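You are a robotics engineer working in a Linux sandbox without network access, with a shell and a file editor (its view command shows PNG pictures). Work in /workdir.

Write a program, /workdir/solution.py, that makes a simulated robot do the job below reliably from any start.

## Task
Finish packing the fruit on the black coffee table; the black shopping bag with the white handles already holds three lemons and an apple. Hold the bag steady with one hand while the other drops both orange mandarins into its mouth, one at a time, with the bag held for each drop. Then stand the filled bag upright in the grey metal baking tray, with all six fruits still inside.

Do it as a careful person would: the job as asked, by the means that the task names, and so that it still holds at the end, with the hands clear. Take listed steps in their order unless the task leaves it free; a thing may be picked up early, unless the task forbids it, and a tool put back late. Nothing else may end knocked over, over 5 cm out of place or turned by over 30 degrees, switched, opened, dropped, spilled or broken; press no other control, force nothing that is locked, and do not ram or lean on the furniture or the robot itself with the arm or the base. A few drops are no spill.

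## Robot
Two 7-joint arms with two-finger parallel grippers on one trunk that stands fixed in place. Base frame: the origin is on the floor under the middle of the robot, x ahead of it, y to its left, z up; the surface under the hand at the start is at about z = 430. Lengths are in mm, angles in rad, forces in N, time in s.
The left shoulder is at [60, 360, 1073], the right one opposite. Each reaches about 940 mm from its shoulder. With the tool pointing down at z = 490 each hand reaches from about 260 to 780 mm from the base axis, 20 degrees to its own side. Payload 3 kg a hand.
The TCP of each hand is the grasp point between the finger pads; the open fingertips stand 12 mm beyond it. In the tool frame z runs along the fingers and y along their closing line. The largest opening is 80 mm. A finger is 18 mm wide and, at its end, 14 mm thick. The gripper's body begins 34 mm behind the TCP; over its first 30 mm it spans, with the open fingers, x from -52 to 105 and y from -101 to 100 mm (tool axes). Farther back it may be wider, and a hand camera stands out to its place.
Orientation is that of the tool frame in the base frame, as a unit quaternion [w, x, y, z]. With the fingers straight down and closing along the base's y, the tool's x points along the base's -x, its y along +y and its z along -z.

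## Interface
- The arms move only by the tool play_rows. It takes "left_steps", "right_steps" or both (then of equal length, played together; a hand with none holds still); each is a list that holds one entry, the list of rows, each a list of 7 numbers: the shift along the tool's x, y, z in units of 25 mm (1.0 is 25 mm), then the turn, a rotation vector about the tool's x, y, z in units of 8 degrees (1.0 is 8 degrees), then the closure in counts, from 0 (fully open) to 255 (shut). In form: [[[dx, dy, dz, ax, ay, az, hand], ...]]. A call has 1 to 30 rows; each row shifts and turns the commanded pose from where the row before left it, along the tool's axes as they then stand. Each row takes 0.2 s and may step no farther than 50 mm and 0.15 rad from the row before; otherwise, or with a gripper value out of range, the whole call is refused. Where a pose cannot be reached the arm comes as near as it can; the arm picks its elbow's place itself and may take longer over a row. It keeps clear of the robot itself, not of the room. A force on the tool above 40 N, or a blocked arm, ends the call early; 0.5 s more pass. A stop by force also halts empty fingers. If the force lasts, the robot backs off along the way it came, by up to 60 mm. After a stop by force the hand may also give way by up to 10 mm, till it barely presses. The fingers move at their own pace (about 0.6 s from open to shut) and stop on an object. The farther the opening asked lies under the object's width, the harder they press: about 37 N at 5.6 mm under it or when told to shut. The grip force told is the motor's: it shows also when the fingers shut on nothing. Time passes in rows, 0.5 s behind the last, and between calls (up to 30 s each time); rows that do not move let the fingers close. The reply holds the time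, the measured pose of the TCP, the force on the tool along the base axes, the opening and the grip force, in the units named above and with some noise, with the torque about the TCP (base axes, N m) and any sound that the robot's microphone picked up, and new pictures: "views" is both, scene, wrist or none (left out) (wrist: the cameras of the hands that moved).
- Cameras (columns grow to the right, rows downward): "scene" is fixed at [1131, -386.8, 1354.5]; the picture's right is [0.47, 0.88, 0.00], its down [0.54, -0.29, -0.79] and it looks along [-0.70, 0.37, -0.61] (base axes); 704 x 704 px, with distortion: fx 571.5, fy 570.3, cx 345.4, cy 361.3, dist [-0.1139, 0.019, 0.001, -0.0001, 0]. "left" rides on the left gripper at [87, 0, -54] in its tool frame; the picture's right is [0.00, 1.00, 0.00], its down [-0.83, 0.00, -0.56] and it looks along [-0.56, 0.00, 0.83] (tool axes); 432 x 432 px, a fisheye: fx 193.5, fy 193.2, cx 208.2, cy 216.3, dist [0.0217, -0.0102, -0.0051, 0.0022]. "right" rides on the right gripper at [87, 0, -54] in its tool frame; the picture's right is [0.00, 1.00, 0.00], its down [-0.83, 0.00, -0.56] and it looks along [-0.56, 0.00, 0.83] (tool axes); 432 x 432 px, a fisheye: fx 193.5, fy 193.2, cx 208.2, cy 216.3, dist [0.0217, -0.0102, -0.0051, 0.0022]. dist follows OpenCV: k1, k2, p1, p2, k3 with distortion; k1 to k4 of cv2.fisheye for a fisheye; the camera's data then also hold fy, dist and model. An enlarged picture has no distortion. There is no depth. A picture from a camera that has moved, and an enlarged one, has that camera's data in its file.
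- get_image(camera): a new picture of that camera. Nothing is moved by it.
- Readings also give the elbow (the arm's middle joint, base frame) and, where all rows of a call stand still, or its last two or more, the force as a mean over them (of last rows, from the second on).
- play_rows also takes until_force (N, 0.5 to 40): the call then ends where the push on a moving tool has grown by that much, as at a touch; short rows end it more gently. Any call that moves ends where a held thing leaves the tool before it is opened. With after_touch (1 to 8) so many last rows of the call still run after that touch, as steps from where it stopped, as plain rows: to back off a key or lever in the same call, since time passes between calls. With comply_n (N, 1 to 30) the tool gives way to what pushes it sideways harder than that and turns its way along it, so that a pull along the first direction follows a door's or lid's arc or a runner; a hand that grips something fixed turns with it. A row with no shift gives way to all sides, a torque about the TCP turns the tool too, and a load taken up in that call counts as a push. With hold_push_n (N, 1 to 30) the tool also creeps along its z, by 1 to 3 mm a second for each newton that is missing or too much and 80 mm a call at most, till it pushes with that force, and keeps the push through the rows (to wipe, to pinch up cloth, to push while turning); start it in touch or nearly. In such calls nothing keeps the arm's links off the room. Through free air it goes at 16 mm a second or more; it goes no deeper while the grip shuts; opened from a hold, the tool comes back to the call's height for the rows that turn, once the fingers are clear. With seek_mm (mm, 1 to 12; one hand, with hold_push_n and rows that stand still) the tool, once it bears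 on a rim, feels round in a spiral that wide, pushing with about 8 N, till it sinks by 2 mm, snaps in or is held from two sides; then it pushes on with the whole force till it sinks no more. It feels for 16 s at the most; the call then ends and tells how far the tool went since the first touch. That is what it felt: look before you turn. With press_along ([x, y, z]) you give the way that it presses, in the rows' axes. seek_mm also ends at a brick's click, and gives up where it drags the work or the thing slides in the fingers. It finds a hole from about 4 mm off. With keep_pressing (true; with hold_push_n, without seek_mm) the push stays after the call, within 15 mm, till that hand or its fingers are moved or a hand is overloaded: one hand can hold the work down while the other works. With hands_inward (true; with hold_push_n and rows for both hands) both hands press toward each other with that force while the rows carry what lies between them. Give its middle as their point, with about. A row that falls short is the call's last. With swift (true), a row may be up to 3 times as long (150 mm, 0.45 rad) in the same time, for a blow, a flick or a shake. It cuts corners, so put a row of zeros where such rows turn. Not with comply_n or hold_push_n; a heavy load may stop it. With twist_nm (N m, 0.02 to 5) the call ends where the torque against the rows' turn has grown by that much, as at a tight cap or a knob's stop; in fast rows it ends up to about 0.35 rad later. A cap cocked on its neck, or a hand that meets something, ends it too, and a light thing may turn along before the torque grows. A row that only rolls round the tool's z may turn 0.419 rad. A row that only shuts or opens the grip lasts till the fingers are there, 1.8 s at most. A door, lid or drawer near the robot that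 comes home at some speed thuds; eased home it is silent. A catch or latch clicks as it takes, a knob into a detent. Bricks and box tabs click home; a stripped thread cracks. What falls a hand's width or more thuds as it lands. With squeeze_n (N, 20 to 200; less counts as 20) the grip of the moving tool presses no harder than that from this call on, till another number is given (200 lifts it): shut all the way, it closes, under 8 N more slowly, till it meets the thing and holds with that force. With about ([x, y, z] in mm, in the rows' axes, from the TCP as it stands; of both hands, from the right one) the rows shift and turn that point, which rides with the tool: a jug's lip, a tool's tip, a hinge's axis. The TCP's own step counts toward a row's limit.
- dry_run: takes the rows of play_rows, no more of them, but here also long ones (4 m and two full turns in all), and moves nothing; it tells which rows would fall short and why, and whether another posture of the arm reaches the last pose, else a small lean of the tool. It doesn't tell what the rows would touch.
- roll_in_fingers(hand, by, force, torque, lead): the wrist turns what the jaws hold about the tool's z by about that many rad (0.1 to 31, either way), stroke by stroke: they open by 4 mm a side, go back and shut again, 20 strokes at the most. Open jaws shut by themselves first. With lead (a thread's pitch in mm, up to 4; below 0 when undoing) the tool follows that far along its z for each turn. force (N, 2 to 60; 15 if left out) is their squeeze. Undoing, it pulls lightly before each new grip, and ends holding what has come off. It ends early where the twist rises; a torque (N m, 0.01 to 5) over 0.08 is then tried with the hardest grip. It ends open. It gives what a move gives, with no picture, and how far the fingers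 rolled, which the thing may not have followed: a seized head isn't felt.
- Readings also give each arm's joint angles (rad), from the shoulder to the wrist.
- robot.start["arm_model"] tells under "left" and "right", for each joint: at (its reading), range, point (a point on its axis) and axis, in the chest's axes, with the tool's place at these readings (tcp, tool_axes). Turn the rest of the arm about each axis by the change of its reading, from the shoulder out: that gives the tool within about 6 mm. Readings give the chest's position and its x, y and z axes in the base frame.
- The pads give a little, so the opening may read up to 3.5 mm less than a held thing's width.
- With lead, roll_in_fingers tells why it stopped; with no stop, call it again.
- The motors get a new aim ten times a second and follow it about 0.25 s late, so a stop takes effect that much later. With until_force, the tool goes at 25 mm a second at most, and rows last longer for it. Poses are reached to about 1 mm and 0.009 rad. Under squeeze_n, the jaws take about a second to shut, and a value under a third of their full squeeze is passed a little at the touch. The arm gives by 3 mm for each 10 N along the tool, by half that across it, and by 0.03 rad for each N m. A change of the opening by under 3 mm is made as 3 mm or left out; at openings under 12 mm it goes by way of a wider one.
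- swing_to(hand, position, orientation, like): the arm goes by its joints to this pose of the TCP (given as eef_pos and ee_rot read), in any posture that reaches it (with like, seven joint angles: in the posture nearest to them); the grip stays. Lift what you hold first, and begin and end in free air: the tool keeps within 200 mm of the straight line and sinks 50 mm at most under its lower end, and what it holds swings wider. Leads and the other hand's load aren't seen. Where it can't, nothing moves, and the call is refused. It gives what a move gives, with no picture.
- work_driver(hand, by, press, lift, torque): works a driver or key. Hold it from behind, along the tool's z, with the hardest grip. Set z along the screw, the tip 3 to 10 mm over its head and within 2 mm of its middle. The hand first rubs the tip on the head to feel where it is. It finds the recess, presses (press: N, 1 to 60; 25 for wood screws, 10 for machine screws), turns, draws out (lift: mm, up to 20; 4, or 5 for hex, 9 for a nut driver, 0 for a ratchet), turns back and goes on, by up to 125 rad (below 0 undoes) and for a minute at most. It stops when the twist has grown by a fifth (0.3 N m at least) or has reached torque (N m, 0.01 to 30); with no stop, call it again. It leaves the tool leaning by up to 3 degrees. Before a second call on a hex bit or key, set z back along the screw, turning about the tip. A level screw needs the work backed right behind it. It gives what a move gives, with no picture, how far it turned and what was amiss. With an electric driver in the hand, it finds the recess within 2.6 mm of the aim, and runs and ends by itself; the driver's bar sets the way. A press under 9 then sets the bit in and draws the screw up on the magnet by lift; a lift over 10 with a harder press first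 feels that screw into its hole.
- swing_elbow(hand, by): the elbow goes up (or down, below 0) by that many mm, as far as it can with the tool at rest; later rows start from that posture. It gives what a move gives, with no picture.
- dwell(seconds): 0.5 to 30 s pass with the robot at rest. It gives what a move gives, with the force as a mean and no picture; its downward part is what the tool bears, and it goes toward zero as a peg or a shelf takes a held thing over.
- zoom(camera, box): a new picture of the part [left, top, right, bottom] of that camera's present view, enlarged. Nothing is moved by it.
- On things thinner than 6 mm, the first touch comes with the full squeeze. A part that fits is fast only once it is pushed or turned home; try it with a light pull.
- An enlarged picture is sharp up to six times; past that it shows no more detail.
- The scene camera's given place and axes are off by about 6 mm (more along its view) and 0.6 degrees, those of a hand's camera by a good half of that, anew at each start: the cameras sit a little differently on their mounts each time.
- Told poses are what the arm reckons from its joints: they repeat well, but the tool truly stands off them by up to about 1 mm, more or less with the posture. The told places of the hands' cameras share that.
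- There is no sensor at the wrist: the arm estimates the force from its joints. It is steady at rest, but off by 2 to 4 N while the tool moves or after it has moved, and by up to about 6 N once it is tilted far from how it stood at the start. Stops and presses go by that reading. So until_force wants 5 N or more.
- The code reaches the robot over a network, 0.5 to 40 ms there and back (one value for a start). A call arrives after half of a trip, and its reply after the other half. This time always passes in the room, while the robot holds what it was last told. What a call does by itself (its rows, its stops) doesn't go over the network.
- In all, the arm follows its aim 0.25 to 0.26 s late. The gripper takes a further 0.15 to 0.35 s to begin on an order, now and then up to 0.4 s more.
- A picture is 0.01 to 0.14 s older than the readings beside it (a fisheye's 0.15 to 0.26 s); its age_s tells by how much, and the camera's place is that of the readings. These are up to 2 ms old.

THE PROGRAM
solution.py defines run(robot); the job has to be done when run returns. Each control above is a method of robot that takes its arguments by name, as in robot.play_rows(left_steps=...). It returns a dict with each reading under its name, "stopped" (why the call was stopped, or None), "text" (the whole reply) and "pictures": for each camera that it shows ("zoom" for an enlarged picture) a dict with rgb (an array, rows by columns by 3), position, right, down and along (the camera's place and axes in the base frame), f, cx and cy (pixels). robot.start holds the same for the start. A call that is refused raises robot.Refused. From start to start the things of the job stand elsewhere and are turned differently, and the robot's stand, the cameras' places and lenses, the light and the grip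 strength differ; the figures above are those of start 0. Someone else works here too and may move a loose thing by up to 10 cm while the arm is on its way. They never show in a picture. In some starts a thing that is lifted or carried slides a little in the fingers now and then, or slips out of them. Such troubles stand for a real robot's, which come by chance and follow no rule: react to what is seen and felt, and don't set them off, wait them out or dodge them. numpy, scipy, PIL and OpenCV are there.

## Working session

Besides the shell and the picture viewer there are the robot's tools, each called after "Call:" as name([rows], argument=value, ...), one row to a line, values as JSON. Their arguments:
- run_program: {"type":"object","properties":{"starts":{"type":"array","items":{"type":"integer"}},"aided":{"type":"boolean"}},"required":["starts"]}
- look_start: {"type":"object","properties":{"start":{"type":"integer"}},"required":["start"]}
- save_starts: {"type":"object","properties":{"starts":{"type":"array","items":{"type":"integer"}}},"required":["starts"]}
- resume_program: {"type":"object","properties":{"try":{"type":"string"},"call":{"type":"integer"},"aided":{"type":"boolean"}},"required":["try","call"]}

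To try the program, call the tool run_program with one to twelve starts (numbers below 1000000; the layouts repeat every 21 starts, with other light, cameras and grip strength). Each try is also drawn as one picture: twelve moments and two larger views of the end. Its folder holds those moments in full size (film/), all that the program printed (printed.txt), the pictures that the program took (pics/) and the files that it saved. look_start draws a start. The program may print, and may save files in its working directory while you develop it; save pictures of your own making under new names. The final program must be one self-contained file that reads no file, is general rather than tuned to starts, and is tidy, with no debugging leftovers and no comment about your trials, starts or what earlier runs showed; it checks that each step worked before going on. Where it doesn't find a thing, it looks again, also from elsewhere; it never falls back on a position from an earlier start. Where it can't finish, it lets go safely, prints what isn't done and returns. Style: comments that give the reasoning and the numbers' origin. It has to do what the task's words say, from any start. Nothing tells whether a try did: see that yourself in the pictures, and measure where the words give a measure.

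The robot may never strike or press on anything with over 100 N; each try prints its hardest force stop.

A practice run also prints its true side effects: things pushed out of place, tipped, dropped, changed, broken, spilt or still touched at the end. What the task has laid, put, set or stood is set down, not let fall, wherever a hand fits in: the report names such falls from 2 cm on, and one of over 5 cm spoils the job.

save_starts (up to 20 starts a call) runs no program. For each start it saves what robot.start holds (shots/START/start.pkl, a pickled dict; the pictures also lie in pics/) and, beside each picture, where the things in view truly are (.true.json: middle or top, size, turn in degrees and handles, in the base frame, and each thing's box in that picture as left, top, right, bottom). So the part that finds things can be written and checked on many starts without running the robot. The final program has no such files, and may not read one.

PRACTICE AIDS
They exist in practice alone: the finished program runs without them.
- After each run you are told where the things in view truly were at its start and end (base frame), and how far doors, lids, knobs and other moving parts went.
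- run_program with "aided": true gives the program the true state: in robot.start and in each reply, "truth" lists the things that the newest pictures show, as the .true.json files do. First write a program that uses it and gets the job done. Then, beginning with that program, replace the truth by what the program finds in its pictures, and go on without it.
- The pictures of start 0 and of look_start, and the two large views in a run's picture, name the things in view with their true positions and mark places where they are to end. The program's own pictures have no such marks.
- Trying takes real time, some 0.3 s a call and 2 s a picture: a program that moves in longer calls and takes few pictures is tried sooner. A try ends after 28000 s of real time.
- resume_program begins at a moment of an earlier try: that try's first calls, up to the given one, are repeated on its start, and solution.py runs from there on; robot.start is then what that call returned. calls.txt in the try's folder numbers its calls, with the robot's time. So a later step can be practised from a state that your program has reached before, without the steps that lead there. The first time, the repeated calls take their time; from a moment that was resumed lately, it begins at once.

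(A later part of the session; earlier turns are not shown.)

```bash
cd /workdir/dev && cat p2_see.py
```

```text
# ---------------------------------------------------------------- seeing

class View:
    """A fisheye picture of a hand camera, and which of its pixels the robot itself leaves free."""

    def __init__(self, picture, hiding_balls):
        self.eye = np.array(picture["position"], float)
        self.axes = np.array([picture[name] for name in ("right", "down", "along")], float)
        self.focal = np.array([picture["f"], picture["fy"]])
        self.centre = np.array([picture["cx"], picture["cy"]])
        self.lens = np.array(picture["dist"], float)
        red, green, blue = cv2.split(cv2.GaussianBlur(picture["rgb"].astype(np.float32), (0, 0), 0.6))
        # Ratios and logarithms ignore the exposure; the offsets keep the grain of black from counting.
        self.maps = {
            "white": np.log(np.maximum(1.5 * blue - 0.5 * red, 0) + 30),    # wood counts as dark
            "dark": -2 * np.log((red + green + blue) / 3 + 10),
            "warm": np.clip((red - blue) / (red + blue + 30) * 6 - 0.7, 0, 1),  # fruit and wood are 1
            "pale": (blue > 0.7 * red) & (blue > 110),
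        }
        height, width = red.shape
        self.free = np.zeros((height, width), np.uint8)
        cv2.circle(self.free, (width // 2, height // 2), width // 2 - 3, 1, -1)
        angles = np.linspace(0, 2 * np.pi, 12, endpoint=False)
        for *middle, radius in hiding_balls:
            if (middle - self.eye) @ self.axes[2] > 0:
                circle = np.c_[np.cos(angles), np.sin(angles)] @ self.across(middle)
                self.cover(self.free, middle + radius * circle)

    def across(self, point):
        """Two directions at right angles to the line of sight to a point."""
        return np.linalg.svd([point - self.eye])[2][1:]

    def project(self, points):
        local = (points - self.eye) @ self.axes.T
        radius = np.hypot(local[..., 0], local[..., 1]) + 1e-9
        angle = np.arctan2(radius, local[..., 2])
        # The lens formula holds within the picture only, which ends at about 1.1 rad.
        bent = angle * np.polyval(np.r_[self.lens[::-1], 1], np.minimum(angle, 1.3) ** 2)
        return (self.centre + self.focal * local[..., :2] * (bent / radius)[..., None]).astype(np.float32)

    def cover(self, mask, points):
        """Clear the mask over the outline of a convex body."""
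        cv2.fillConvexPoly(mask, cv2.convexHull(self.project(points).astype(np.int32)), 0)

    def sample(self, name, points, bag=None):
        """A measure at a 2-d array of points; nan where the robot, or the bag if given, hides them."""
        free = self.free.copy()
        for part in BAG_PARTS if bag else ():
            self.cover(free, bag.to_base(part))
        image = np.where(free > 0, self.maps[name], np.nan).astype(np.float32)
        return cv2.remap(image, self.project(points), None, cv2.INTER_LINEAR, borderValue=np.nan)


class Placed:
    """A thing's pose: x, y and z of the middle of its foot, its turn, and its lean about x and y."""

    def __init__(self, pose):
        self.pose = np.array(pose, float)
        self.foot, self.yaw, self.lean = self.pose[:3], self.pose[3], np.hypot(*self.pose[4:])
        self.frame = rotation([*self.pose[4:], 0]) @ turn("z", self.yaw)

    def to_base(self, points):
        return np.asarray(points) @ self.frame.T + self.foot

    def to_own(self, points):
        return (points - self.foot) @ self.frame

    def shifted(self, along_x):
        return Placed([*self.to_base([along_x, 0, 0]), *self.pose[3:]])

    def raised(self, height):
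        return Placed(self.pose + [0, 0, height, 0, 0, 0])

    def reversed(self):
        return Placed(self.pose + [0, 0, 0, np.pi, 0, 0])

    def outside(self, points, half):
        """How far points lie outside a rectangle about the foot, seen from above (inside: below 0)."""
        beyond = np.abs(self.to_own(points)[..., :2]) - half
        return np.linalg.norm(np.maximum(beyond, 0), axis=-1) + np.minimum(beyond.max(-1), 0)


def wire(*lines):
    """Middles and directions of the pieces of some polylines."""
    lines = [np.array(line, float) for line in lines]
    return (np.vstack([(line[1:] + line[:-1]) / 2 for line in lines]),
            np.vstack([unit(np.diff(line, axis=0)) for line in lines]))


def outline(half, height, pieces=8, corner=0.0):
    """The sides of a level rectangle as polylines, anticlockwise, stopping short of its corners."""
    x, y = half
    sides = [np.linspace((x, corner - y, height), (x, y - corner, height), pieces + 1),
             np.linspace((x - corner, y, height), (corner - x, y, height), pieces + 1)]
    return sides + [side * [-1, -1, 1] for side in sides]


ARCHES = [np.array([(HANDLE_SHIFT + u, side * HANDLE_Y, z) for u, z in
                    [(-u, z) for u, z in ARCH] + [(0, BAR_HEIGHT)] + ARCH[::-1]]) for side in (-1, 1)]
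HANDLE_WIRE = wire(*ARCHES)
TRAY_WIRE = wire(*outline(TRAY_RIM, TRAY_RIM_HEIGHT, 10, 16))
# Convex parts that hide what lies behind the bag, grown by what its pose may be off.
BAG_PARTS = [np.vstack(outline(BAG_HALF + 4, 0) + outline(BAG_HALF + 4, BAG_HEIGHT + 3))] + [
    np.vstack([arch + 11 * way for way in np.vstack([np.eye(3), -np.eye(3)])]) for arch in ARCHES]

CELL = 4.0
# Ground plan of all that the hands can reach.
GRID = np.stack(np.meshgrid(np.arange(120, 1080, CELL), np.arange(-720, 720, CELL), indexing="ij"), -1)


def level(height):
    """The ground plan's points at a height over the table."""
    return np.dstack([GRID, np.full(GRID.shape[:2], TABLE_Z + height)])


def disc(radius, hole=-1):
    span = np.arange(-int(radius / CELL), int(radius / CELL) + 1) * CELL
    distance = np.hypot(*np.meshgrid(span, span))
    return ((distance <= radius) & (distance > hole)).astype(np.uint8)


def mean_of_seen(stack, unseen):
    seen = np.isfinite(stack)
    return np.where(seen.any(0), np.nansum(stack, 0) / np.maximum(seen.sum(0), 1), unseen)


def search(plans, points, allowed=True):
    """The few level poses at which a model's points, each on its own ground plan, gather the most."""
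    margin = int(np.abs(points[:, :2]).max() * 1.5 / CELL)
    padded = [np.pad(plan.astype(np.float32), margin) for plan in plans]
    rows, columns = GRID.shape[:2]
    found = []
    for yaw in np.radians(np.arange(-90, 90, 3)):
        cells = np.round(points @ turn("z", yaw).T / CELL).astype(int) + margin
        score = allowed * sum(plan[i:i + rows, j:j + columns] for (i, j, _), plan in zip(cells, padded))
        best = np.unravel_index(score.argmax(), score.shape)
        found.append((score[best], [*GRID[best], TABLE_Z, yaw, 0, 0]))
    poses = []
    for _, pose in sorted(found, reverse=True):
        if all(np.hypot(pose[0] - other[0], pose[1] - other[1]) > 25 for other in poses):
            poses.append(pose)
    return [Placed(pose) for pose in poses[:4]]


def search_wire(views, name, points, width, room):
    """Poses on the table at which a wire model lies on lines that are thinner than twice `width`."""
    heights = np.round(points[:, 2] / 5) * 5
    lines = {}
    for height in set(heights):
        stack = []
        for view in views:
            plan = view.sample(name, level(height), room.bag)
            thin = cv2.morphologyEx(np.nan_to_num(plan, nan=-20), cv2.MORPH_TOPHAT, disc(width))
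            stack.append(np.where(np.isfinite(plan), np.minimum(thin, 0.8), np.nan))
        lines[height] = cv2.GaussianBlur(mean_of_seen(np.array(stack), 0.0), (0, 0), 0.8)
    on_table = room.table.outside(level(0), TABLE_HALF) < -40 if room.table else True
    return search([lines[height] for height in heights], points, on_table)


Fit = namedtuple("Fit", "placed share visible")


def fit_wire(views, name, model, half_width, guess, spread, bag=None, lone=0.0):
    """Move a wire model onto the middles of the lines that it shows as; `spread` ties it to the guess.

    A line's first edge alone counts as if a second one had `lone` times its strength. Gives the
    pose, the share of the model's visible pieces that met a line, and their number.
    """
    points, directions = model
    placed = guess
    for reach in (12, 7, 5, 5):
        span = np.arange(-reach - half_width - 2, reach + half_width + 3)
        middles = placed.to_base(points)
        normals, lines, weights = [], [], []
        for view in views:
            normal = unit(np.cross(middles - view.eye, directions @ placed.frame.T))
            profile = view.sample(name, middles[:, None] + span[:, None] * normal[:, None], bag)
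            slope = profile[:, 4:] - profile[:, :-4]
            # A line needs both its edges: a rise before its middle and a fall behind it.
            rise, fall = np.maximum(slope[:, :-2 * half_width], 0), np.maximum(-slope[:, 2 * half_width:], 0)
            lines.append(np.sqrt(rise * np.maximum(fall, lone * rise)))
            normals.append(normal)
            weights.append(250 / np.maximum(np.linalg.norm(middles - view.eye, axis=1), 200))
        seen = np.isfinite(np.array(lines)[..., reach])
        normals, lines = np.array(normals), np.nan_to_num(lines)
        offsets, strengths = lines.argmax(-1) - reach, lines.max(-1) * seen
        weights = np.array(weights) ** 2 * np.minimum(strengths / 0.3, 1)

        def residuals(pose):
            misses = (normals * (Placed(pose).to_base(points) - middles)).sum(-1) - offsets
            return np.r_[(weights * np.arcsinh(misses / 2)).ravel(), (pose - guess.pose) / spread]

        placed = Placed(least_squares(residuals, placed.pose, x_scale=spread, max_nfev=15).x)
    met = (strengths > 0.08) & (np.abs(offsets) < reach)
    visible = seen.any(0).sum()
    return Fit(placed, met.any(0).sum() / max(visible, 1), visible)


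def good(fit, least_visible):
    """Chance lines meet up to two thirds of a model's pieces; the real thing meets nearly all."""
    return fit.share >= 0.8 and fit.visible >= least_visible


def best_fit(fits):
    return max(fits, key=lambda fit: fit.share ** 3 * fit.visible)


def fit_bag(views, guess, lean_spread=0.15):
    spread = [60, 60, 15, 0.3, lean_spread, lean_spread]
    return fit_wire(views, "white", HANDLE_WIRE, int(HANDLE_RADIUS), guess, spread)


def find_bag(views, room):
    """The best fit of the bag's white handles. It may be the wrong way round: see rim_evidence."""
    guesses = search_wire(views, "white", HANDLE_WIRE[0] - [HANDLE_SHIFT, 0, 0], 16, room._replace(bag=None))
    guesses = [guess.shifted(-HANDLE_SHIFT) for guess in guesses]
    fits = [fit_bag(views, guess) for guess in ([room.bag] if room.bag else []) + guesses]
    # Only a good fit overrules the first one, which is at the last known place if there is one.
    return best_fit(fits[:1] + [fit for fit in fits if good(fit, 10)])


def upright(views, bag):
    """The pose fitted anew as an upright one, with the handles in the same place."""
    top = bag.to_base([0, 0, BAR_HEIGHT])
    return fit_bag(views, Placed([top[0], top[1], top[2] - BAR_HEIGHT, bag.yaw, 0, 0]), 1e-4).placed


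def other_way_round(bag):
    """The other pose of the bag that has its handles in the same place."""
    return bag.shifted(2 * HANDLE_SHIFT).reversed()


def rim_evidence(views, bag):
    """How clearly the rims of both long walls show as edges where this pose puts them."""
    evidence = 0
    for view, rim in itertools.product(views, outline(BAG_HALF - 3, BAG_HEIGHT, 24, 28)[::2]):
        across = np.outer(np.arange(-7, 8), [1, 0, 0])
        profile = mean_of_seen(view.sample("dark", bag.to_base(rim[:, None] + across)), np.nan)
        bend = np.abs(profile[6:] + profile[:-6] - 2 * profile[3:-3]).max()
        # Grain alone bends the profile by about 0.02, a rim by 0.2 or more; a hidden one is undecided.
        evidence += np.log(np.clip(np.nan_to_num(bend, nan=0.06), 0.02, 0.2))
    return evidence


def fit_tray(views, guess, bag):
    level_guess = Placed([*guess.foot[:2], TABLE_Z, guess.yaw, 0, 0])
    # The height is left free by what a camera may be off along its view. The band's inner edge,
    # against the bright metal, counts alone too: its outer one may be lost against the table.
    return fit_wire(views, "dark", TRAY_WIRE, 4, level_guess, [30, 30, 6, 0.3, 1e-4, 1e-4], bag, 0.3)


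def find_tray(views, room):
    """The best fit of the dark band of the tray's rim; its long side lies along its y."""
    guesses = ([room.tray] if room.tray else []) + search_wire(views, "dark", TRAY_WIRE[0], 12, room)
    return best_fit(fit_tray(views, guess, room.bag) for guess in guesses)


def mean_tray(views, tray, bag):
    """The mean of the views that show the tray whole. Where two disagree, a joint fit sides with one."""
    fits = [fit_tray([view], tray, bag) for view in views]
    return Placed(np.mean([fit.placed.pose for fit in fits if good(fit, 32)] or [tray.pose], 0))


def find_table(views, bag):
    """The table top: a rectangle of its size with wooden floor just outside it and none inside."""
    wood = mean_of_seen(np.array([view.sample("warm", level(0), bag) for view in views]), 0.5) - 0.5
    outer, inner = (wire(*outline(TABLE_HALF + band, 0))[0] for band in (12, -12))
    return search([wood] * len(outer) + [-wood] * len(inner), np.vstack([outer, inner]))[0]


def find_clutter(views, table, bag, tray):
    """Distance plan to pale things on the table. A lamp's glare is pale from one place only."""
    plans = np.array([view.sample("pale", level(CLUTTER_HEIGHT - 35), bag) for view in views])
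    pale = (np.nansum(plans, 0) > 1.5) & (mean_of_seen(plans, 0) > 0.7)
    pale &= (table.outside(level(0), TABLE_HALF) < 30) & (tray.outside(level(0), TRAY_HALF) > 0)
    pale = cv2.morphologyEx(pale.astype(np.uint8), cv2.MORPH_CLOSE, disc(12))
    pale = cv2.morphologyEx(pale, cv2.MORPH_OPEN, disc(20))
    return np.minimum(cv2.distanceTransform(1 - pale, cv2.DIST_L2, 5), 100) * CELL


def centre_fruit(view, guess, bag=None, near=False):
    """The middle of the mandarin near a guess, or None unless a patch of its size shows whole."""
    span = np.arange(-48, 49, 1.5)
    flat = np.stack(np.meshgrid(span, span), -1)
    radius = np.linalg.norm(flat, axis=-1)
    middle = np.array(guess, float)
    for _ in range(6):
        across = view.across(middle)
        patch = view.sample("warm", middle + flat @ across, bag)
        blob = (patch > 0.5) & (radius < 36)
        if not blob.any():
            return None
        # On a steep line of sight its known height says how far away it is; on a flat one, the guess.
        sight = middle + flat[blob].mean(0) @ across - view.eye
        weighted = sight * [1, 1, 5]
        middle = view.eye + sight * (weighted @ (guess - view.eye)) / (weighted @ sight)
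    whole = np.isfinite(patch[radius < 27]).mean() > 0.9
    filled = mean_of_seen(patch[radius < 24], 0) > 0.75
    if not (whole and filled):
        return None
    # From afar it has to be told from a strip of floor, which runs on through a ring round it; a second
    # mandarin fills a fifth of that ring at most. From near by, its reflection in the table fills more.
    alone = mean_of_seen(patch[(radius > 38) & (radius < 46)], 1) < 0.22
    narrow, wide = np.sqrt(np.linalg.eigvalsh(np.cov(flat[blob].T)))
    plump = wide < 1.5 * narrow     # from the side it is 60 by 48
    return np.array([*middle[:2], FRUIT_Z]) if near or (alone and plump) else None


def find_mandarins(views, table, bag):
    """Middles of the warm, round patches on the table, each from the nearest view that shows it whole."""
    inner, ring = (kernel / kernel.sum() for kernel in (disc(20), disc(68, 48)))
    on_table = table.outside(level(0), TABLE_HALF) < -10
    sightings = []
    for view in views:
        plan = np.nan_to_num(view.sample("warm", level(FRUIT_Z - TABLE_Z), bag))
        score = (cv2.filter2D(plan, -1, inner) - cv2.filter2D(plan, -1, ring)) * on_table
        while score.max() > 0.45:
            peak = GRID[np.unravel_index(score.argmax(), score.shape)]
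            score[np.linalg.norm(GRID - peak, axis=-1) < 45] = 0
            middle = centre_fruit(view, [*peak, FRUIT_Z], bag)
            if middle is not None and table.outside(middle, TABLE_HALF) < -15:
                sightings.append((np.linalg.norm(middle - view.eye), middle))
    found = []
    for _, middle in sorted(sightings, key=lambda sighting: sighting[0]):
        if all(np.linalg.norm(middle - other) > 40 for other in found):
            found.append(middle)
    return found


FINE = 2.0      # mm a cell on the plans of the bag's floor


def floor_plan(view, bag, margin=-4, name="warm"):
    """A measure over the bag's floor and a margin round it, at the height of the fruit's middles."""
    spans = [np.arange(-half - margin, half + margin + 1, FINE) for half in BAG_HALF]
    floor = np.stack(np.meshgrid(*spans, FRUIT_RADIUS, indexing="ij"), -1)[:, :, 0]
    return np.nan_to_num(view.sample(name, bag.to_base(floor)))


def count_fruit(view, bag):
    """How many warm patches of a fruit's size show on the bag's floor."""
    # The black walls catch a faint glow from the fruit, so the colour has to be a strong one.
    warm = floor_plan(view, bag, 8) > 0.7
    if not warm.any():
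        return 0
    # A lamp's glare leaves bright holes in the patches; the gaps between fruits are dark ones.
    dark = floor_plan(view, bag, 8, "dark")
    holes = cv2.morphologyEx(warm.astype(np.uint8), cv2.MORPH_CLOSE, np.ones((9, 9))) > 0
    fruit = np.pad(warm | (holes & (dark < np.median(dark[warm]))), 1).astype(np.uint8)
    # Each fruit is taken away with the largest circle that fits it. Half a mandarin still holds a
    # circle of radius 12; a lemon's tips, which are left over, do not.
    for count in range(FRUIT_AT_END):
        _, radius, _, middle = cv2.minMaxLoc(cv2.distanceTransform(fruit, cv2.DIST_L2, 5))
        if radius * FINE < 12:
            return count
        cv2.circle(fruit, middle, int(radius + 7 / FINE), 0, -1)
    return FRUIT_AT_END


def fruit_pattern(views, bag, margin=-4):
    return np.dstack([floor_plan(view, bag, margin) for view in views])


Drift = namedtuple("Drift", "match x y z")


def fruit_drift(pattern, views, bag, heights, reach=60):
    """How far, in the bag's axes, the fruit has strayed from an earlier pattern of the same cameras.

    The black bag hardly shows, and the handles are too near to the hands that hold them. But the fruit
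    lies still in the bag, and cameras whose errors stay the same follow it to about 2 mm.
    """
    found = []
    for z in heights:
        wider = fruit_pattern(views, bag.raised(z), reach - 4)
        _, match, _, (y, x) = cv2.minMaxLoc(cv2.matchTemplate(wider, pattern, cv2.TM_CCOEFF_NORMED))
        found.append(Drift(match, x * FINE - reach, y * FINE - reach, z))
    return max(found)
```

```bash
cd /workdir/dev && cat p3_plan.py
```

```text
# ---------------------------------------------------------------- planning
# A tool pose is a 3 x 4 array: the tool's axes as columns, then the TCP. Every action has the same
# form: the arm swings to a pose at travel height, in the posture that the action needs, goes down
# along straight lines, and comes back the same way.

TRAVEL_Z = 930.0        # a swing may sink by 50; a held mandarin then still clears the handles by 40
HOVER = 100.0           # a hand stops this far before a grip, to look
STAND_FRONT, STAND_Z = 190.0, (675.0, 745.0)    # the plate that carries the arms
SWIVELS = (0.0, -0.6, 0.6)


def make_poses(positions, frames):
    return np.concatenate([frames, np.broadcast_to(positions, frames.shape[:-1])[..., None]], -1)


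def moved(poses, shift):
    return make_poses(poses[..., 3] + shift, poses[..., :3])


def backed_off(poses, distance):
    """The poses drawn back along the fingers."""
    return moved(poses, -distance * poses[..., 2])


def descents(*stops):
    """Paths (..., stop, 3, 4) from travel height straight down to the first stop, and on."""
    rise = np.maximum(TRAVEL_Z - stops[0][..., 2, 3], 0)
    return np.stack([moved(stops[0], rise[..., None] * [0, 0, 1]), *stops], -3)


def subdivide(paths, length, angle):
    """The paths in steps of at most so many mm and rad, as many for each, without their start."""
    steps = []
    stops = np.moveaxis(paths, -3, 0)
    for start, end in zip(stops, stops[1:]):
        way = end[..., 3] - start[..., 3]
        twist = rotation_vector(end[..., :3] @ start[..., :3].swapaxes(-1, -2))
        count = max(np.linalg.norm(way, axis=-1).max() / length, np.linalg.norm(twist, axis=-1).max() / angle)
        for part in np.linspace(0, 1, int(np.ceil(count)) + 1)[1:]:
            steps.append(make_poses(start[..., 3] + part * way, rotation(part * twist) @ start[..., :3]))
    return np.stack(steps or [stops[-1]], -3)


def combinations(*values):
    """All combinations of some lists of numbers, one array for each list."""
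    return np.array(list(itertools.product(*values)), float).T


def over(flat_distance, height):
    """Distance to an upright prism, from that to its ground plan and the height over its top."""
    both = np.hypot(np.maximum(flat_distance, 0), np.maximum(height, 0))
    return both + np.minimum(np.maximum(flat_distance, height), 0)


def gap_between(balls, others):
    """Least gap between two sets of balls, for any leading shapes that broadcast."""
    first, second = balls[..., :3], others[..., :3]
    squares = ((first ** 2).sum(-1)[..., :, None] + (second ** 2).sum(-1)[..., None, :]
               - 2 * first @ second.swapaxes(-1, -2))
    return (np.sqrt(np.abs(squares)) - balls[..., :, None, 3] - others[..., None, :, 3]).min((-1, -2))


class Room(namedtuple("Room", "table bag tray clutter mandarins other_arm", defaults=[None] * 4 + [(), None])):
    """What is known to be in an arm's way."""

    def without(self, mandarin):
        return self._replace(mandarins=[other for other in self.mandarins
                                        if np.linalg.norm(other - mandarin) > FRUIT_RADIUS])

    def clutter_distance(self, points):
        cells = np.round((points[..., :2] - GRID[0, 0]) / CELL).astype(int)
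        cells = np.clip(cells, 0, np.array(GRID.shape[:2]) - 1)
        return self.clutter[cells[..., 0], cells[..., 1]]

    def clearance(self, balls):
        """Least gap between an arm's balls and all this."""
        middles, radii = balls[..., :3], balls[..., 3]
        x, z = middles[..., 0], middles[..., 2]
        # The table's height is known far better than any place on it, so less room is needed there.
        gaps = [z - TABLE_Z + 10, over(x - STAND_FRONT, np.abs(z - np.mean(STAND_Z)) - np.ptp(STAND_Z) / 2)]
        gaps += [np.linalg.norm(middles - mandarin, axis=-1) - FRUIT_RADIUS for mandarin in self.mandarins]
        if self.bag:
            wall = np.abs(self.bag.outside(middles, BAG_HALF - 2)) - 2
            gaps.append(over(wall, self.bag.to_own(middles)[..., 2] - BAG_HEIGHT))
        if self.tray:
            rim = np.abs(self.tray.outside(middles, TRAY_HALF - 5)) - 5
            gaps.append(over(rim, z - TABLE_Z - TRAY_HEIGHT) + 4)
            gaps.append(over(self.clutter_distance(middles), z - TABLE_Z - CLUTTER_HEIGHT))
        gap = (np.min(gaps, 0) - radii).min(-1)
        if self.bag:
            handles = np.insert(self.bag.to_base(np.vstack(ARCHES)), 3, HANDLE_RADIUS, axis=1)
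            gap = np.minimum(gap, gap_between(balls, handles))
        if self.other_arm is not None:
            gap = np.minimum(gap, gap_between(balls, self.other_arm) - 15)
        return gap


def crowding(gap, least, easy):
    """Cost of a gap: none from `easy` up, 1 at `least`, endless below that."""
    return np.where(gap < least, np.inf, (np.maximum(easy - gap, 0) / (easy - least)) ** 2)


def cheapest(costs):
    """Indices of the finite costs, the lowest first."""
    return np.argsort(costs)[:np.isfinite(costs).sum()]


def strain(arm, joints, miss, room):
    """Cost of postures: for being near things, near a joint's limit or near a straight elbow."""
    to_limits = np.minimum(joints - arm.limits[:, 0], arm.limits[:, 1] - joints)
    # Far down on the table the shoulder (joint 1) has to go to its limit; the others never need to.
    cost = (3 * crowding(room.clearance(arm.balls(joints)), 8, 35) + crowding(to_limits[..., 1], -0.01, 0.12)
            + 2 * crowding(np.delete(to_limits, 1, -1).min(-1), 0.08, 0.4)
            + crowding(joints[..., 3], 0.62, 1.1))     # the elbow is straight at 0.47
    return np.where(miss < 2, cost, np.inf)


def rehearse(arm, joints, paths, room):
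    """Follow tool paths in the model. Gives each one's worst strain and its joints at every step."""
    steps = subdivide(paths, 45, 0.2)
    track = np.repeat(joints[:, None], steps.shape[1] + 1, 1)
    worst = np.zeros(len(paths))
    for index in range(steps.shape[1]):
        alive = np.isfinite(worst)
        if not alive.any():
            break
        now = before = track[alive, index]
        for _ in range(4):
            now, miss = arm.step(now, steps[alive, index])
        # Where a joint races, the wrist is flipping over, and the real arm may go another way.
        cost = strain(arm, now, miss, room) + 2 * crowding(-np.abs(now - before).max(1), -0.5, -0.25)
        worst[alive] = np.maximum(worst[alive], cost)
        track[alive, index + 1] = now
    return worst, track


Options = namedtuple("Options", "index cost top bottom")


def weigh(arm, joints, paths, costs, room):
    """The best ways down some paths, each with its cost and its postures at the top and the bottom."""
    goals = paths[:, -1]
    # Most are ruled out by the hand's bulk at the goal alone, which needs no joints.
    shape = np.vstack([finger_balls(80), HAND_BALLS])
    middles = goals[:, None, :, 3] + shape[:, :3] @ goals[..., :3].swapaxes(1, 2)
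    balls = np.dstack([middles, np.broadcast_to(shape[:, 3], middles.shape[:2])])
    index = cheapest(costs + 3 * crowding(room.clearance(balls), 8, 35))[:1200]
    if not len(index):
        return Options(index, np.zeros(0), np.zeros((0, 7)), np.zeros((0, 7)))
    bottom, miss = arm.solve(goals[np.tile(index, len(SWIVELS))], np.repeat(SWIVELS, len(index)))
    index = np.tile(index, len(SWIVELS))
    # Plain postures and short swings are preferred: they are the easiest to foretell.
    plain = costs[index] + 0.2 * (bottom[:, [2, 4]] ** 2).sum(1) + 0.08 * np.abs(bottom - joints).sum(1)
    at_goal = strain(arm, bottom, miss, room)
    order = cheapest(plain + at_goal)
    cost, top = np.full(len(index), np.inf), bottom.copy()
    # The way there can only add to the cost, so the rehearsing ends once no better one can come.
    for first in range(0, len(order), 100):
        batch = order[first:first + 100]
        if cost.min() < plain[batch[0]] + at_goal[batch[0]] + 0.3:
            break
        on_the_way, track = rehearse(arm, bottom[batch], paths[index[batch], ::-1], room)
        top[batch] = track[:, -1]
        swing = joints + np.linspace(0.1, 1, 10)[:, None, None] * (top[batch] - joints)
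        cost[batch] = (plain[batch] + np.maximum(at_goal[batch], on_the_way)
                       + 3 * crowding(room.clearance(arm.balls(swing)).min(0), 8, 45)
                       + 2 * sum(np.abs(top[batch] - failed).max(1) < 0.2 for failed in arm.failed_postures))
    return Options(*(values[cheapest(cost)] for values in (index, cost, top, bottom)))


Plan = namedtuple("Plan", "cost path top bottom")


def best_plan(arm, joints, paths, costs, room):
    options = weigh(arm, joints, paths, costs, room)
    if not len(options.index):
        return None
    return Plan(options.cost[0], paths[options.index[0]], options.top[0], options.bottom[0])


def tool_frames(spin, pitch, roll):
    """Tool frames from angles in deg: pitch is about the closing line, roll across it."""
    spin, pitch, roll = np.radians([spin, pitch, roll])
    return turn("z", spin) @ turn("x", roll) @ turn("y", pitch) @ DOWN


def plan_pick(arm, joints, room, mandarin, up_in_tool=(0, 0, -1)):
    """A path to the hover pose and on around a mandarin, with the tool best tilted as given."""
    away = (mandarin - arm.shoulder)[:2]
    if np.linalg.norm(away) > 695:
        return None
    spin, pitch, roll = combinations(range(0, 360, 12), range(-40, 41, 8), (-8, 0, 8))
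    frames = tool_frames(spin, pitch, roll)
    # The TCP goes 3 above the equator, so that the fingertips stay off the table. At the end of
    # the arm's reach (680) it stays up to 4 higher and 4 nearer; the pads still span the equator.
    short = np.clip((np.linalg.norm(away) - 665) / 4, 0, 4)
    grips = make_poses(mandarin + [*(-short * unit(away)), 3 + short], frames)
    costs = 2 * ((frames[:, 2] - up_in_tool) ** 2).sum(1) + (roll / 16) ** 2
    return best_plan(arm, joints, descents(backed_off(grips, HOVER), grips), costs, room.without(mandarin))


def plan_drop(arm, joints, room):
    """A path to a pose low over the half of the bag's mouth that the holding hand leaves free."""
    away_x, away_y = -np.sign(room.bag.to_own(room.other_arm[:2, :3].mean(0))[:2])
    x, y, height, lean_x, lean_y, spin = combinations((25, 42), (0, 25, 50), (45, 70, 100, 125),
                                                      range(15, 61, 15), range(0, 61, 15), range(0, 360, 15))
    frames = room.bag.frame @ tool_frames(0 * x, away_x * lean_x, -away_y * lean_y) @ turn("z", np.radians(spin))
    drops = make_poses(room.bag.to_base(np.c_[away_x * x, away_y * y, BAG_HEIGHT + height]), frames)
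    # With a level closing line the mandarin falls straight, instead of rolling off the lower finger.
    # The other fruit lies at the bag's ends, so its middle is preferred.
    costs = height / 60 + (lean_x / 60) ** 2 + (y / 35) ** 2 + (frames[:, 2, 1] / 0.4) ** 2
    return best_plan(arm, joints, descents(backed_off(drops, HOVER), drops), costs, room)


def plan_look(arm, joints, room, eye, spins):
    """A path that brings the camera to a place, or near it, looking down, at one of some spins (rad)."""
    spin, pitch, back, up = combinations(np.degrees(spins), (32, 16), (0, 70, 140), (0, 60))
    frames = tool_frames(spin, pitch, 0 * spin)
    eyes = eye + np.outer(up, [0, 0, 1]) + np.outer(back, unit((arm.shoulder - eye) * [1, 1, 0]))
    looks = make_poses(eyes - frames @ CAMERA_AT, frames)
    return best_plan(arm, joints, descents(looks), (32 - pitch) / 30 + back / 70 + up / 100, room)


def plan_hold(arm, joints, room, wall):
    """A path onto the rim of one long wall, towards the end on the arm's own side.

    A flat wall gives a firm pinch. A round handle does not, and pinching it crumples the bag.
    """
    end = np.sign(room.bag.to_own(arm.shoulder * [1, 3, 1])[1])
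    along, lean, spin = combinations(range(10, 61, 10), range(-12, 31, 6), (90, -90))
    frames = room.bag.frame @ turn("x", -end * np.radians(lean)) @ tool_frames(spin, 0 * spin, 0 * spin)
    # 12 under the rim the pads lie wholly on the wall, and the palm stays 22 over it.
    places = np.outer(along, [0, end, 0]) + [wall * WALL_X, 0, BAG_HEIGHT - 12]
    grips = make_poses(room.bag.to_base(places), frames)
    # The further the forearm, some 400 up, stands out from the bag's middle, the more room the other hand has.
    costs = (200 - along - 400 * np.radians(lean)) / 20
    return best_plan(arm, joints, descents(backed_off(grips, HOVER), grips), costs, room)


# The bag is carried with shut fingers round each handle's bar: behind the pads they leave a gap, from
# 14 to 26 behind the TCP, that holds the bar like a ring and so cannot let it slip.
RING_DEPTH = 20.0
ON_BAR = HANDLE_SHIFT + np.array([-32.0, 32.0])     # where a ring lies wholly on the straight part of a bar
# Which bar, where along it, which way round, and the tool's tilts (deg) at the way's start and end.
Ring = namedtuple("Ring", "side along flip first_lean first_pitch last_lean last_pitch")


def ring_poses(ring, places, parts):
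    """Poses (..., place, 3, 4) of a hand round a bar. It turns about the bar as the way goes on."""
    poses = []
    for place, part in zip(places, parts):
        lean = ring.first_lean + part * (ring.last_lean - ring.first_lean)
        pitch = ring.first_pitch + part * (ring.last_pitch - ring.first_pitch)
        frames = tool_frames(0 * lean, pitch, -ring.side * lean) @ turn("z", np.pi * ring.flip)
        bar = np.stack([ring.along, ring.side * HANDLE_Y, BAR_HEIGHT + 0 * lean], -1)
        poses.append(backed_off(make_poses(place.to_base(bar), place.frame @ frames), -RING_DEPTH))
    return np.stack(poses, -3)


def plan_way(room, start, end):
    """Cost and poses of the bag's way, turning early or late, straight or on a bow.

    It goes as low as the things under it allow, so that it has no way to fall if a grip fails.
    """
    part = np.linspace(0, 1, 11)
    shell = np.vstack(outline(BAG_HALF, 0))
    sideways = unit(np.cross([0, 0, 1], end.foot - start.foot))
    best = np.inf, None
    for (begin, finish), bow in itertools.product(((0, 1), (0, 0.6), (0.3, 0.8), (0.5, 1)), (0, -50, 50)):
        feet = start.foot + np.outer(part, end.foot - start.foot) + np.outer(bow * np.sin(np.pi * part), sideways)
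        yaws = start.yaw + (end.yaw - start.yaw) * np.clip((part - begin) / (finish - begin), 0, 1)
        places = [Placed([x, y, TABLE_Z, yaw, 0, 0]) for (x, y, _), yaw in zip(feet, yaws)]
        swept = np.array([place.to_base(shell) for place in places[1:]])
        # The clutter's plan is drawn about 10 too large.
        gap = min(room.clutter_distance(swept).min() + 10, swept[..., 0].min() - STAND_FRONT)
        over_fruit = any(place.outside(mandarin, BAG_HALF) < FRUIT_RADIUS + 12
                         for place in places[1:] for mandarin in room.mandarins)
        height = TABLE_Z + 15 + (2 * (FRUIT_Z - TABLE_Z) if over_fruit else TRAY_HEIGHT)
        cost = crowding(gap, 8, 50) + over_fruit + abs(bow) / 200 + 0.1 * (1 - finish + begin)
        if cost < best[0]:
            best = cost, [Placed([*place.foot[:2], height, *place.pose[3:]]) for place in places]
    return best


def awkwardness(lean, pitch):
    """Cost of a hand's tilts at a bar: best it leans outwards, clear of the other hand, and has no pitch."""
    return ((lean - 25) / 40) ** 2 + (pitch / 11) ** 2


def ring_options(arm, joints, goes_first, room, side, along, way):
    """The best rings that one arm can keep along a way, each with its plan and the arm's balls in time."""
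    leans, pitches = (-30, -15, 0, 15, 30, 45), (-18, -9, 0, 9, 18)     # more pitch brings the palm down on the bar
    starts = Ring(*combinations([side], [np.clip(along, *ON_BAR)], (0, 1), leans, pitches[::2], [0], [0]))
    grips = ring_poses(starts, [room.bag], [0])[:, 0]
    # The palm ends closer to the bar than any clearance allows, so the last 12 are left unchecked.
    paths = descents(backed_off(grips, HOVER), backed_off(grips, 12))
    down = weigh(arm, joints, paths, awkwardness(starts.first_lean, starts.first_pitch), room)
    if not len(down.index):
        return []
    start, last_lean, last_pitch = combinations(range(min(len(down.index), 36)), leans, pitches)
    down = Options(*(values[start.astype(int)] for values in down))
    rings = Ring(*np.array(starts)[:-2, down.index], last_lean, last_pitch)
    poses = ring_poses(rings, [room.bag, *way], np.r_[0, np.linspace(0, 1, len(way) - 1), 1])
    way_up = descents(backed_off(poses[:, -1], HOVER))[:, ::-1]
    costs, track = rehearse(arm, down.bottom, np.concatenate([paths[down.index, -1:], poses, way_up], 1), Room())
    costs += down.cost + awkwardness(last_lean, last_pitch)
    # The bar may yet slide by 25 in its ring. An elbow bent to 1.0 has that much reach to spare.
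    costs += 10 * crowding(track[..., 3].min(1), 0.62, 1.0)
    # The arms swing in one after the other, and then move together.
    swung = np.clip(np.linspace(-0.75, 1, 8) + goes_first, 0, 1)[:, None]
    postures = np.concatenate([joints + swung * (down.top[:, None] - joints),
                               track[:, np.linspace(0, track.shape[1] - 1, 12).astype(int)]], 1)
    return [(Plan(costs[pick], paths[down.index[pick]], down.top[pick], down.bottom[pick]),
             Ring(*np.array(rings)[:, pick]), arm.balls(postures[pick]))
            for pick in cheapest(costs)[:50]]


Carry = namedtuple("Carry", "cost end plans rings")


def plan_carry(arms, joints, first_hand, room, goal, balance):
    """Rings round both handles that both arms can keep all the way to a goal, either way round.

    `balance` is the place along the bars that lies over the middle of the bag's weight.
    """
    bag = room.bag
    nearest = wrap(goal.yaw - bag.yaw, np.pi)
    best = Carry(np.inf, None, None, None)
    # Rings that are staggered about that place still balance the bag, and help an arm that is at its reach.
    for stagger, swing, left_side in itertools.product((0, -24, 24), (nearest, nearest - np.copysign(np.pi, nearest)),
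                                                       (1, -1)):
        end = Placed([*goal.foot, bag.yaw + swing, 0, 0])
        crossed = any(place.frame[1, 1] * left_side < -0.6 for place in (bag, end))
        if crossed or abs(swing) > np.radians(135) or (stagger and best.cost < 5):
            continue
        way_cost, way = plan_way(room, bag, end)
        options = [ring_options(arms[hand], joints[hand], hand == first_hand, room, left_side * SIDE[hand],
                                balance + stagger * SIDE[hand], [*way, end]) if way else [] for hand in HANDS]
        for pair in itertools.product(*options):
            plans, rings, balls = zip(*pair)
            cost = way_cost + abs(stagger) / 16 + plans[0].cost + plans[1].cost
            if cost < best.cost:
                cost += 3 * crowding(gap_between(*balls).min(), 20, 80)
            if cost < best.cost:
                best = Carry(cost, end, dict(zip(HANDS, plans)), dict(zip(HANDS, rings)))
    return best if best.end else None
```

```bash
cd /workdir/dev && sed -n 1,340p p4_job.py
```

```text
# ---------------------------------------------------------------- moving

SQUEEZE = 20            # the least there is; it carries either load and neither dents nor crumples
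TOUCH = 9               # the force reading wanders by up to 4 while the arm moves
# Openings that mean a thing is held: its thickness, less what the pads give.
HELD_WIDTH = {"mandarin": (42, 68), "rim": (1.2, 9), "handle": (-1, 5)}


class Setback(Exception):
    """A step did not work out; the job is taken up again from a fresh look."""


class Body:
    """The robot's controls, in poses instead of rows."""

    def __init__(self, robot):
        self.robot = robot
        self.reading = dict(robot.start)
        self.arms = {hand: Arm(hand, robot.start) for hand in HANDS}
        self.load = dict.fromkeys(HANDS)
        self.way_back = {hand: [] for hand in HANDS}
        self.last_swing = None

    def pose(self, hand):
        w, *xyz = self.reading[hand + "_ee_rot"]
        return make_poses(self.reading[hand + "_eef_pos"], Rotation.from_quat([*xyz, w]).as_matrix())

    def joints(self, hand):
        return np.array(self.reading[hand + "_joint angles"], float)

    def width(self, hand):
        return self.reading[hand + "_gripper_width"]

    def balls(self, hand):
        return self.arms[hand].balls(self.joints(hand), self.width(hand))

    def holding(self, load):
        return [hand for hand in HANDS if self.load[hand] == load]

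    def view(self, hand):
        self.reading.update(self.robot.get_image(camera=hand))
        own = self.balls(hand)[:16] + [0, 0, 0, 3]      # fingers and palm
        if self.load[hand] == "mandarin":
            own = np.vstack([own, [*self.pose(hand)[:, 3], FRUIT_RADIUS + 8]])
        return View(self.reading["pictures"][hand], np.vstack([own, self.balls(OTHER[hand]) + [0, 0, 0, 8]]))

    def views(self):
        return [self.view(hand) for hand in HANDS]

    def rows(self, hand, steps):
        rows, before = [], self.pose(hand)
        for step in steps:
            shift = before[:, :3].T @ (step[:, 3] - before[:, 3])
            twist = rotation_vector(before[:, :3].T @ step[:, :3])
            rows.append([*map(float, shift / 25), *map(float, np.degrees(twist) / 8), 255 * bool(self.load[hand])])
            before = step
        return [rows]

    def follow(self, paths, length=35, angle=0.12, **options):
        """Move hands together through poses, by so many mm and rad a row. Gives why it stopped, if it did."""
        hands = list(paths)
        steps = subdivide(np.array([[self.pose(hand), *paths[hand]] for hand in hands]), length, angle)
        for part in np.array_split(steps, -(-steps.shape[1] // 30), axis=1):
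            rows = {hand + "_steps": self.rows(hand, own) for hand, own in zip(hands, part)}
            self.reading.update(self.robot.play_rows(**rows, **options))
            if self.reading["stopped"]:
                return self.reading["stopped"]
            for hand, own in zip(hands, part):
                if np.linalg.norm(self.pose(hand)[:, 3] - own[-1, :, 3]) > 8:
                    return f"the {hand} hand fell short"
        return None

    def move(self, paths, length=35, angle=0.12, **options):
        """Follow paths and make sure that the hands arrived with what they held."""
        stopped = self.follow(paths, length, angle, **options)
        self.check_grips()
        if stopped:
            raise Setback(stopped)

    def enter(self, hand, plan):
        """Swing to the top of a planned path and go down to its first stop."""
        top, first = plan.path[:2]
        self.last_swing = hand, plan.top
        *xyz, w = Rotation.from_matrix(top[:, :3]).as_quat().tolist()
        self.reading.update(self.robot.swing_to(hand=hand, position=top[:, 3].tolist(), orientation=[w, *xyz],
                                                like=plan.top.tolist()))
        self.check_grips()
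        if self.reading["stopped"]:
            raise Setback(self.reading["stopped"])
        if top[2, 3] > first[2, 3]:
            self.way_back[hand] = [top]
            self.move({hand: [first]})

    def shun_last_swing(self):
        if self.last_swing:
            hand, posture = self.last_swing
            self.arms[hand].failed_postures.append(posture)

    def approach(self, grips):
        """Bring hands from their hover poses to grips, slowly enough to stop at a touch."""
        for hand, grip in grips.items():
            self.way_back[hand] = list(descents(backed_off(grip, HOVER))[::-1])
        self.move({hand: [backed_off(grip, HOVER * 0.7)] for hand, grip in grips.items()}, 20)
        self.move({hand: [grip] for hand, grip in grips.items()}, 5, until_force=TOUCH)

    def retreat(self, hands):
        """Go back the way the hands came: along the fingers first, or they would hook a handle."""
        paths = {hand: self.way_back[hand] for hand in hands if self.way_back[hand]}
        if len({len(path) for path in paths.values()}) > 1:
            for hand in paths:
                self.retreat([hand])
        elif paths:
            stopped = self.follow(paths, 25)
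            if not stopped:
                self.way_back.update({hand: [] for hand in paths})
            self.check_grips()
            if stopped:
                raise Setback(stopped)

    def set_grip(self, hands, load):
        """Shut hands on a load, or open them with None."""
        self.load.update(dict.fromkeys(hands, load))
        rows = {hand + "_steps": [[[0] * 6 + [255 * bool(load)]] * 4] for hand in hands}
        self.reading.update(self.robot.play_rows(**rows, squeeze_n=SQUEEZE))
        if load:
            self.check_grips()

    def back_off(self, hands):
        """Open the hands and draw them back along their fingers, to their hover poses."""
        for hand in hands:
            self.way_back[hand] = list(descents(backed_off(self.pose(hand), HOVER))[::-1])
        self.set_grip(hands, None)
        self.move({hand: self.way_back[hand][:1] for hand in hands}, 25)

    def lost(self):
        """The hands that are shut without their load between the fingers."""
        return [hand for hand, load in self.load.items()
                if load and not HELD_WIDTH[load][0] < self.width(hand) < HELD_WIDTH[load][1]]

    def check_grips(self):
        for hand in self.lost():
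            raise Setback(f"the {hand} hand does not hold the {self.load[hand]}")


# ---------------------------------------------------------------- the job

LOOK_SPINS = np.radians([0, -45, 45, -90, 90, 180])
LEVEL = np.radians(3)       # the cameras' errors fake a lean up to this; on the tray's rim it is more
TOP = [0, 0, BAR_HEIGHT]
# Heights, against the planned one, at which the fruit is looked for. A bag that is left behind lies far lower.
STANDING, HANGING = range(-10, 16, 5), range(-30, 16, 5)


class Job:
    def __init__(self, robot):
        self.body = Body(robot)
        self.room = Room()
        self.way_round = 0.0            # evidence so far that room.bag is the right way round
        self.inside = FRUIT_AT_START    # fruit in the bag, as last counted
        self.wanted = FRUIT_AT_END      # less, once a fruit has been searched for in vain
        self.dropper = None
        self.rings = {}
        self.fruit_views = None         # the last views into the bag from the hands at its handles
        self.slide = 0.0                # how far the fruit has since shifted along the bars, against room.bag
        # The place along the bars at which the bag hangs upright: first guessed between their middle and its own.
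        self.balance = HANDLE_SHIFT / 2
        self.home = None                # where the bag stood before it was carried
        self.returns = 0                # how often it has been taken back there
        self.on_rim = False             # whether the bag stood too high when it was last set down
        self.left_upright = False       # whether it was seen upright as the hands last let go of it

    def room_for(self, hand):
        return self.room._replace(other_arm=self.body.balls(OTHER[hand]))

    def plan(self, planner, hand, *arguments):
        return planner(self.body.arms[hand], self.body.joints(hand), self.room_for(hand), *arguments)

    def act(self, planner, hand, *arguments):
        """Plan an action and go to its first stop. Gives its last pose."""
        plan = self.plan(planner, hand, *arguments)
        if plan is None:
            self.park(hand)     # a swing that is blocked from here may be free from there
            plan = self.plan(planner, hand, *arguments)
        if plan is None:
            raise Setback(f"the {hand} arm has no free way")
        self.body.enter(hand, plan)
        return plan.path[-1]

    def bag_hand(self):
        """The hand on the bag's side."""
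        return "right" if self.room.bag and self.room.bag.foot[1] < 0 else "left"

    # ---- looking

    def look_from(self, hand, eye, spins=LOOK_SPINS):
        """The view from about a place, in a list that is empty if the hand cannot go there."""
        plan = self.plan(plan_look, hand, np.array(eye, float), spins)
        if plan is None:
            return []
        self.body.enter(hand, plan)
        view = self.body.view(hand)
        self.body.retreat([hand])
        return [view]

    def go_aside(self, hand, x=520, y=290):
        """Go high over the hand's own side, where it overlooks the table. Gives whether there was a way."""
        plan = self.plan(plan_look, hand, np.array([x, y * SIDE[hand], 1100.0]), [0.0])
        if plan and np.abs(plan.top - self.body.joints(hand)).max() > 0.1:
            self.body.enter(hand, plan)
        return bool(plan)

    def park(self, *hands):
        for hand in hands:
            # An arm that reaches far across is boxed in by the other one, which then makes way.
            if not self.go_aside(hand) and self.body.load[OTHER[hand]] != "rim":
                self.go_aside(OTHER[hand], 380, 680)
                self.go_aside(hand)
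                self.go_aside(OTHER[hand])

    def looks(self):
        """More and more views of the table: from both sides first, then from further places."""
        free = [hand for hand in HANDS if self.body.load[hand] != "rim"]
        self.park(*free)
        views = [self.body.view(hand) for hand in free]
        yield views
        # Between them these places see the table on all sides of the bag, wherever it stands.
        for x, y in ((620, 0), (380, 0), (700, 250), (700, -250), (330, 450), (330, -450), (620, 500), (620, -500)):
            hand = max(free, key=lambda hand: SIDE[hand] * (y or -SIDE[self.bag_hand()]))
            views += self.look_from(hand, [x, y, 1000])
            self.park(hand)
            yield views

    def note_bag(self, bag, views, at_handles=False):
        """Take over a sighting of the bag, keeping count of which way round it stands."""
        # Only the tray's rim can make it lean, and only two hands near the handles see a lean truly.
        if not (at_handles and self.near_tray(bag, 20) and (self.on_rim or bag.lean > LEVEL)):
            bag = upright(views, bag)
            # Its height is then that of its ground, which is known better than it is seen.
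            bag = Placed([*bag.foot[:2], TABLE_Z + TRAY_FLOOR * self.near_tray(bag, 0), bag.yaw, 0, 0])
        if self.room.bag and np.cos(bag.yaw - self.room.bag.yaw) < 0:
            bag = other_way_round(bag)
        self.way_round += rim_evidence(views, bag) - rim_evidence(views, other_way_round(bag))
        if self.way_round < 0:
            bag, self.way_round = other_way_round(bag), -self.way_round
        self.room = self.room._replace(bag=bag)

    def interpret(self, views):
        """Find all the things in some views. Gives what is missing, or None."""
        if self.stands_in_tray():
            # The bag now hides the tray, and both have been seen better from near by.
            self.room = self.room._replace(mandarins=find_mandarins(views, *self.room[:2]))
            return "a mandarin" if self.fruit_known() < self.wanted else None
        if not self.body.holding("rim"):
            fit = find_bag(views, self.room)
            if not good(fit, 14):
                return "the bag"
            self.note_bag(fit.placed, views)
        if not self.room.table:
            self.room = self.room._replace(table=find_table(views, self.room.bag))
        table, bag, tray, clutter = self.room[:4]
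        if not self.near_tray(bag, 0):      # under the bag too little of it shows
            fit = find_tray(views, self.room)
            # From afar a faint tray will do at first: it is measured from near by before it is used.
            found = good(fit, 20) or (not tray and fit.share >= 0.6)
            if found and (not tray or np.linalg.norm((fit.placed.foot - tray.foot)[:2]) > 15):
                tray, clutter = fit.placed, find_clutter(views, table, bag, fit.placed)
        if not tray:
            return "the tray"
        self.room = Room(table, bag, tray, clutter, find_mandarins(views, table, bag))
        return "a mandarin" if self.fruit_known() < self.wanted else None

    def fruit_known(self):
        return self.inside + len(self.room.mandarins) + len(self.body.holding("mandarin"))

    def survey(self):
        """Look over the table till everything is found. Gives the views."""
        for views in self.looks():
            missing = self.interpret(views)
            if not missing:
                return views
        if missing != "a mandarin":
            raise Setback(f"cannot find {missing}")
        self.wanted = self.fruit_known()
        return views

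    def see_bag(self, limit, must_show=True):
        """Look at the handles with both hands; the bag must still be where it was, within a limit."""
        views = self.body.views()
        fit, before = find_bag(views, self.room), self.room.bag
        bag = fit.placed if np.cos(fit.placed.yaw - before.yaw) > 0 else other_way_round(fit.placed)
        elsewhere = np.linalg.norm((bag.to_base(TOP) - before.to_base(TOP))[:2]) > limit
        # So near by, shade hides a part of the handles from the fit.
        faint = fit.share < 0.5 or fit.visible < 6
        if (elsewhere or faint) and (must_show or good(fit, 14)):
            raise Setback("the bag is no longer where it was")
        return bag, views

    def release(self):
        """Let go of the standing bag. Hands that leave the handles stop to see whether it leans."""
        hands = self.body.holding("rim") + self.body.holding("handle")
        if not hands:
            return
        self.left_upright = False
        self.body.back_off(hands)
        if len(hands) == 2:
            self.note_bag(*self.see_bag(60), at_handles=True)
            self.left_upright = not self.on_rim and self.room.bag.lean < LEVEL
        self.body.retreat(hands)

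    # ---- mandarins

    def pick(self, hand, mandarin):
        grip = self.act(plan_pick, hand, mandarin)
        seen = self.see_mandarin(hand, mandarin, 25)
        self.body.approach({hand: moved(grip, seen - mandarin)})
        self.see_mandarin(hand, seen, 13)       # the open fingers leave it 12 on either side
        self.body.set_grip([hand], "mandarin")
        self.room = self.room.without(seen)
        self.body.retreat([hand])

    def see_mandarin(self, hand, expected, limit):
        seen = centre_fruit(self.body.view(hand), expected, near=True)
        if seen is None or np.linalg.norm(seen - expected) > limit:
            raise Setback("the mandarin is no longer where it was")
        return seen

    def put_down(self, hand, for_other_hand=True):
        """Set the held mandarin on a free place of the table, where the other hand reaches it too. Gives that."""
        room, arms = self.room, self.body.arms
        places = level(FRUIT_Z - TABLE_Z)[::8, ::8].reshape(-1, 3)
        space = np.min([-room.table.outside(places, TABLE_HALF), room.bag.outside(places, BAG_HALF) - 20,
                        room.tray.outside(places, TRAY_HALF), room.clutter_distance(places) - 40,
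                        *(np.linalg.norm(places - other, axis=1) - 50 for other in room.mandarins)], 0)
        reach = np.max([np.linalg.norm((places - arms[user].shoulder)[:, :2], axis=1)
                        for user in (HANDS if for_other_hand else [hand])], 0)
        cost = crowding(space, 35, 90) + crowding(-reach, -670, -590)
        holder = self.holder_balls(hand) if for_other_hand else None
        for index in cheapest(cost)[:12]:
            # Held at the tilt that it was picked with, it comes to lie on its flat side and stays.
```

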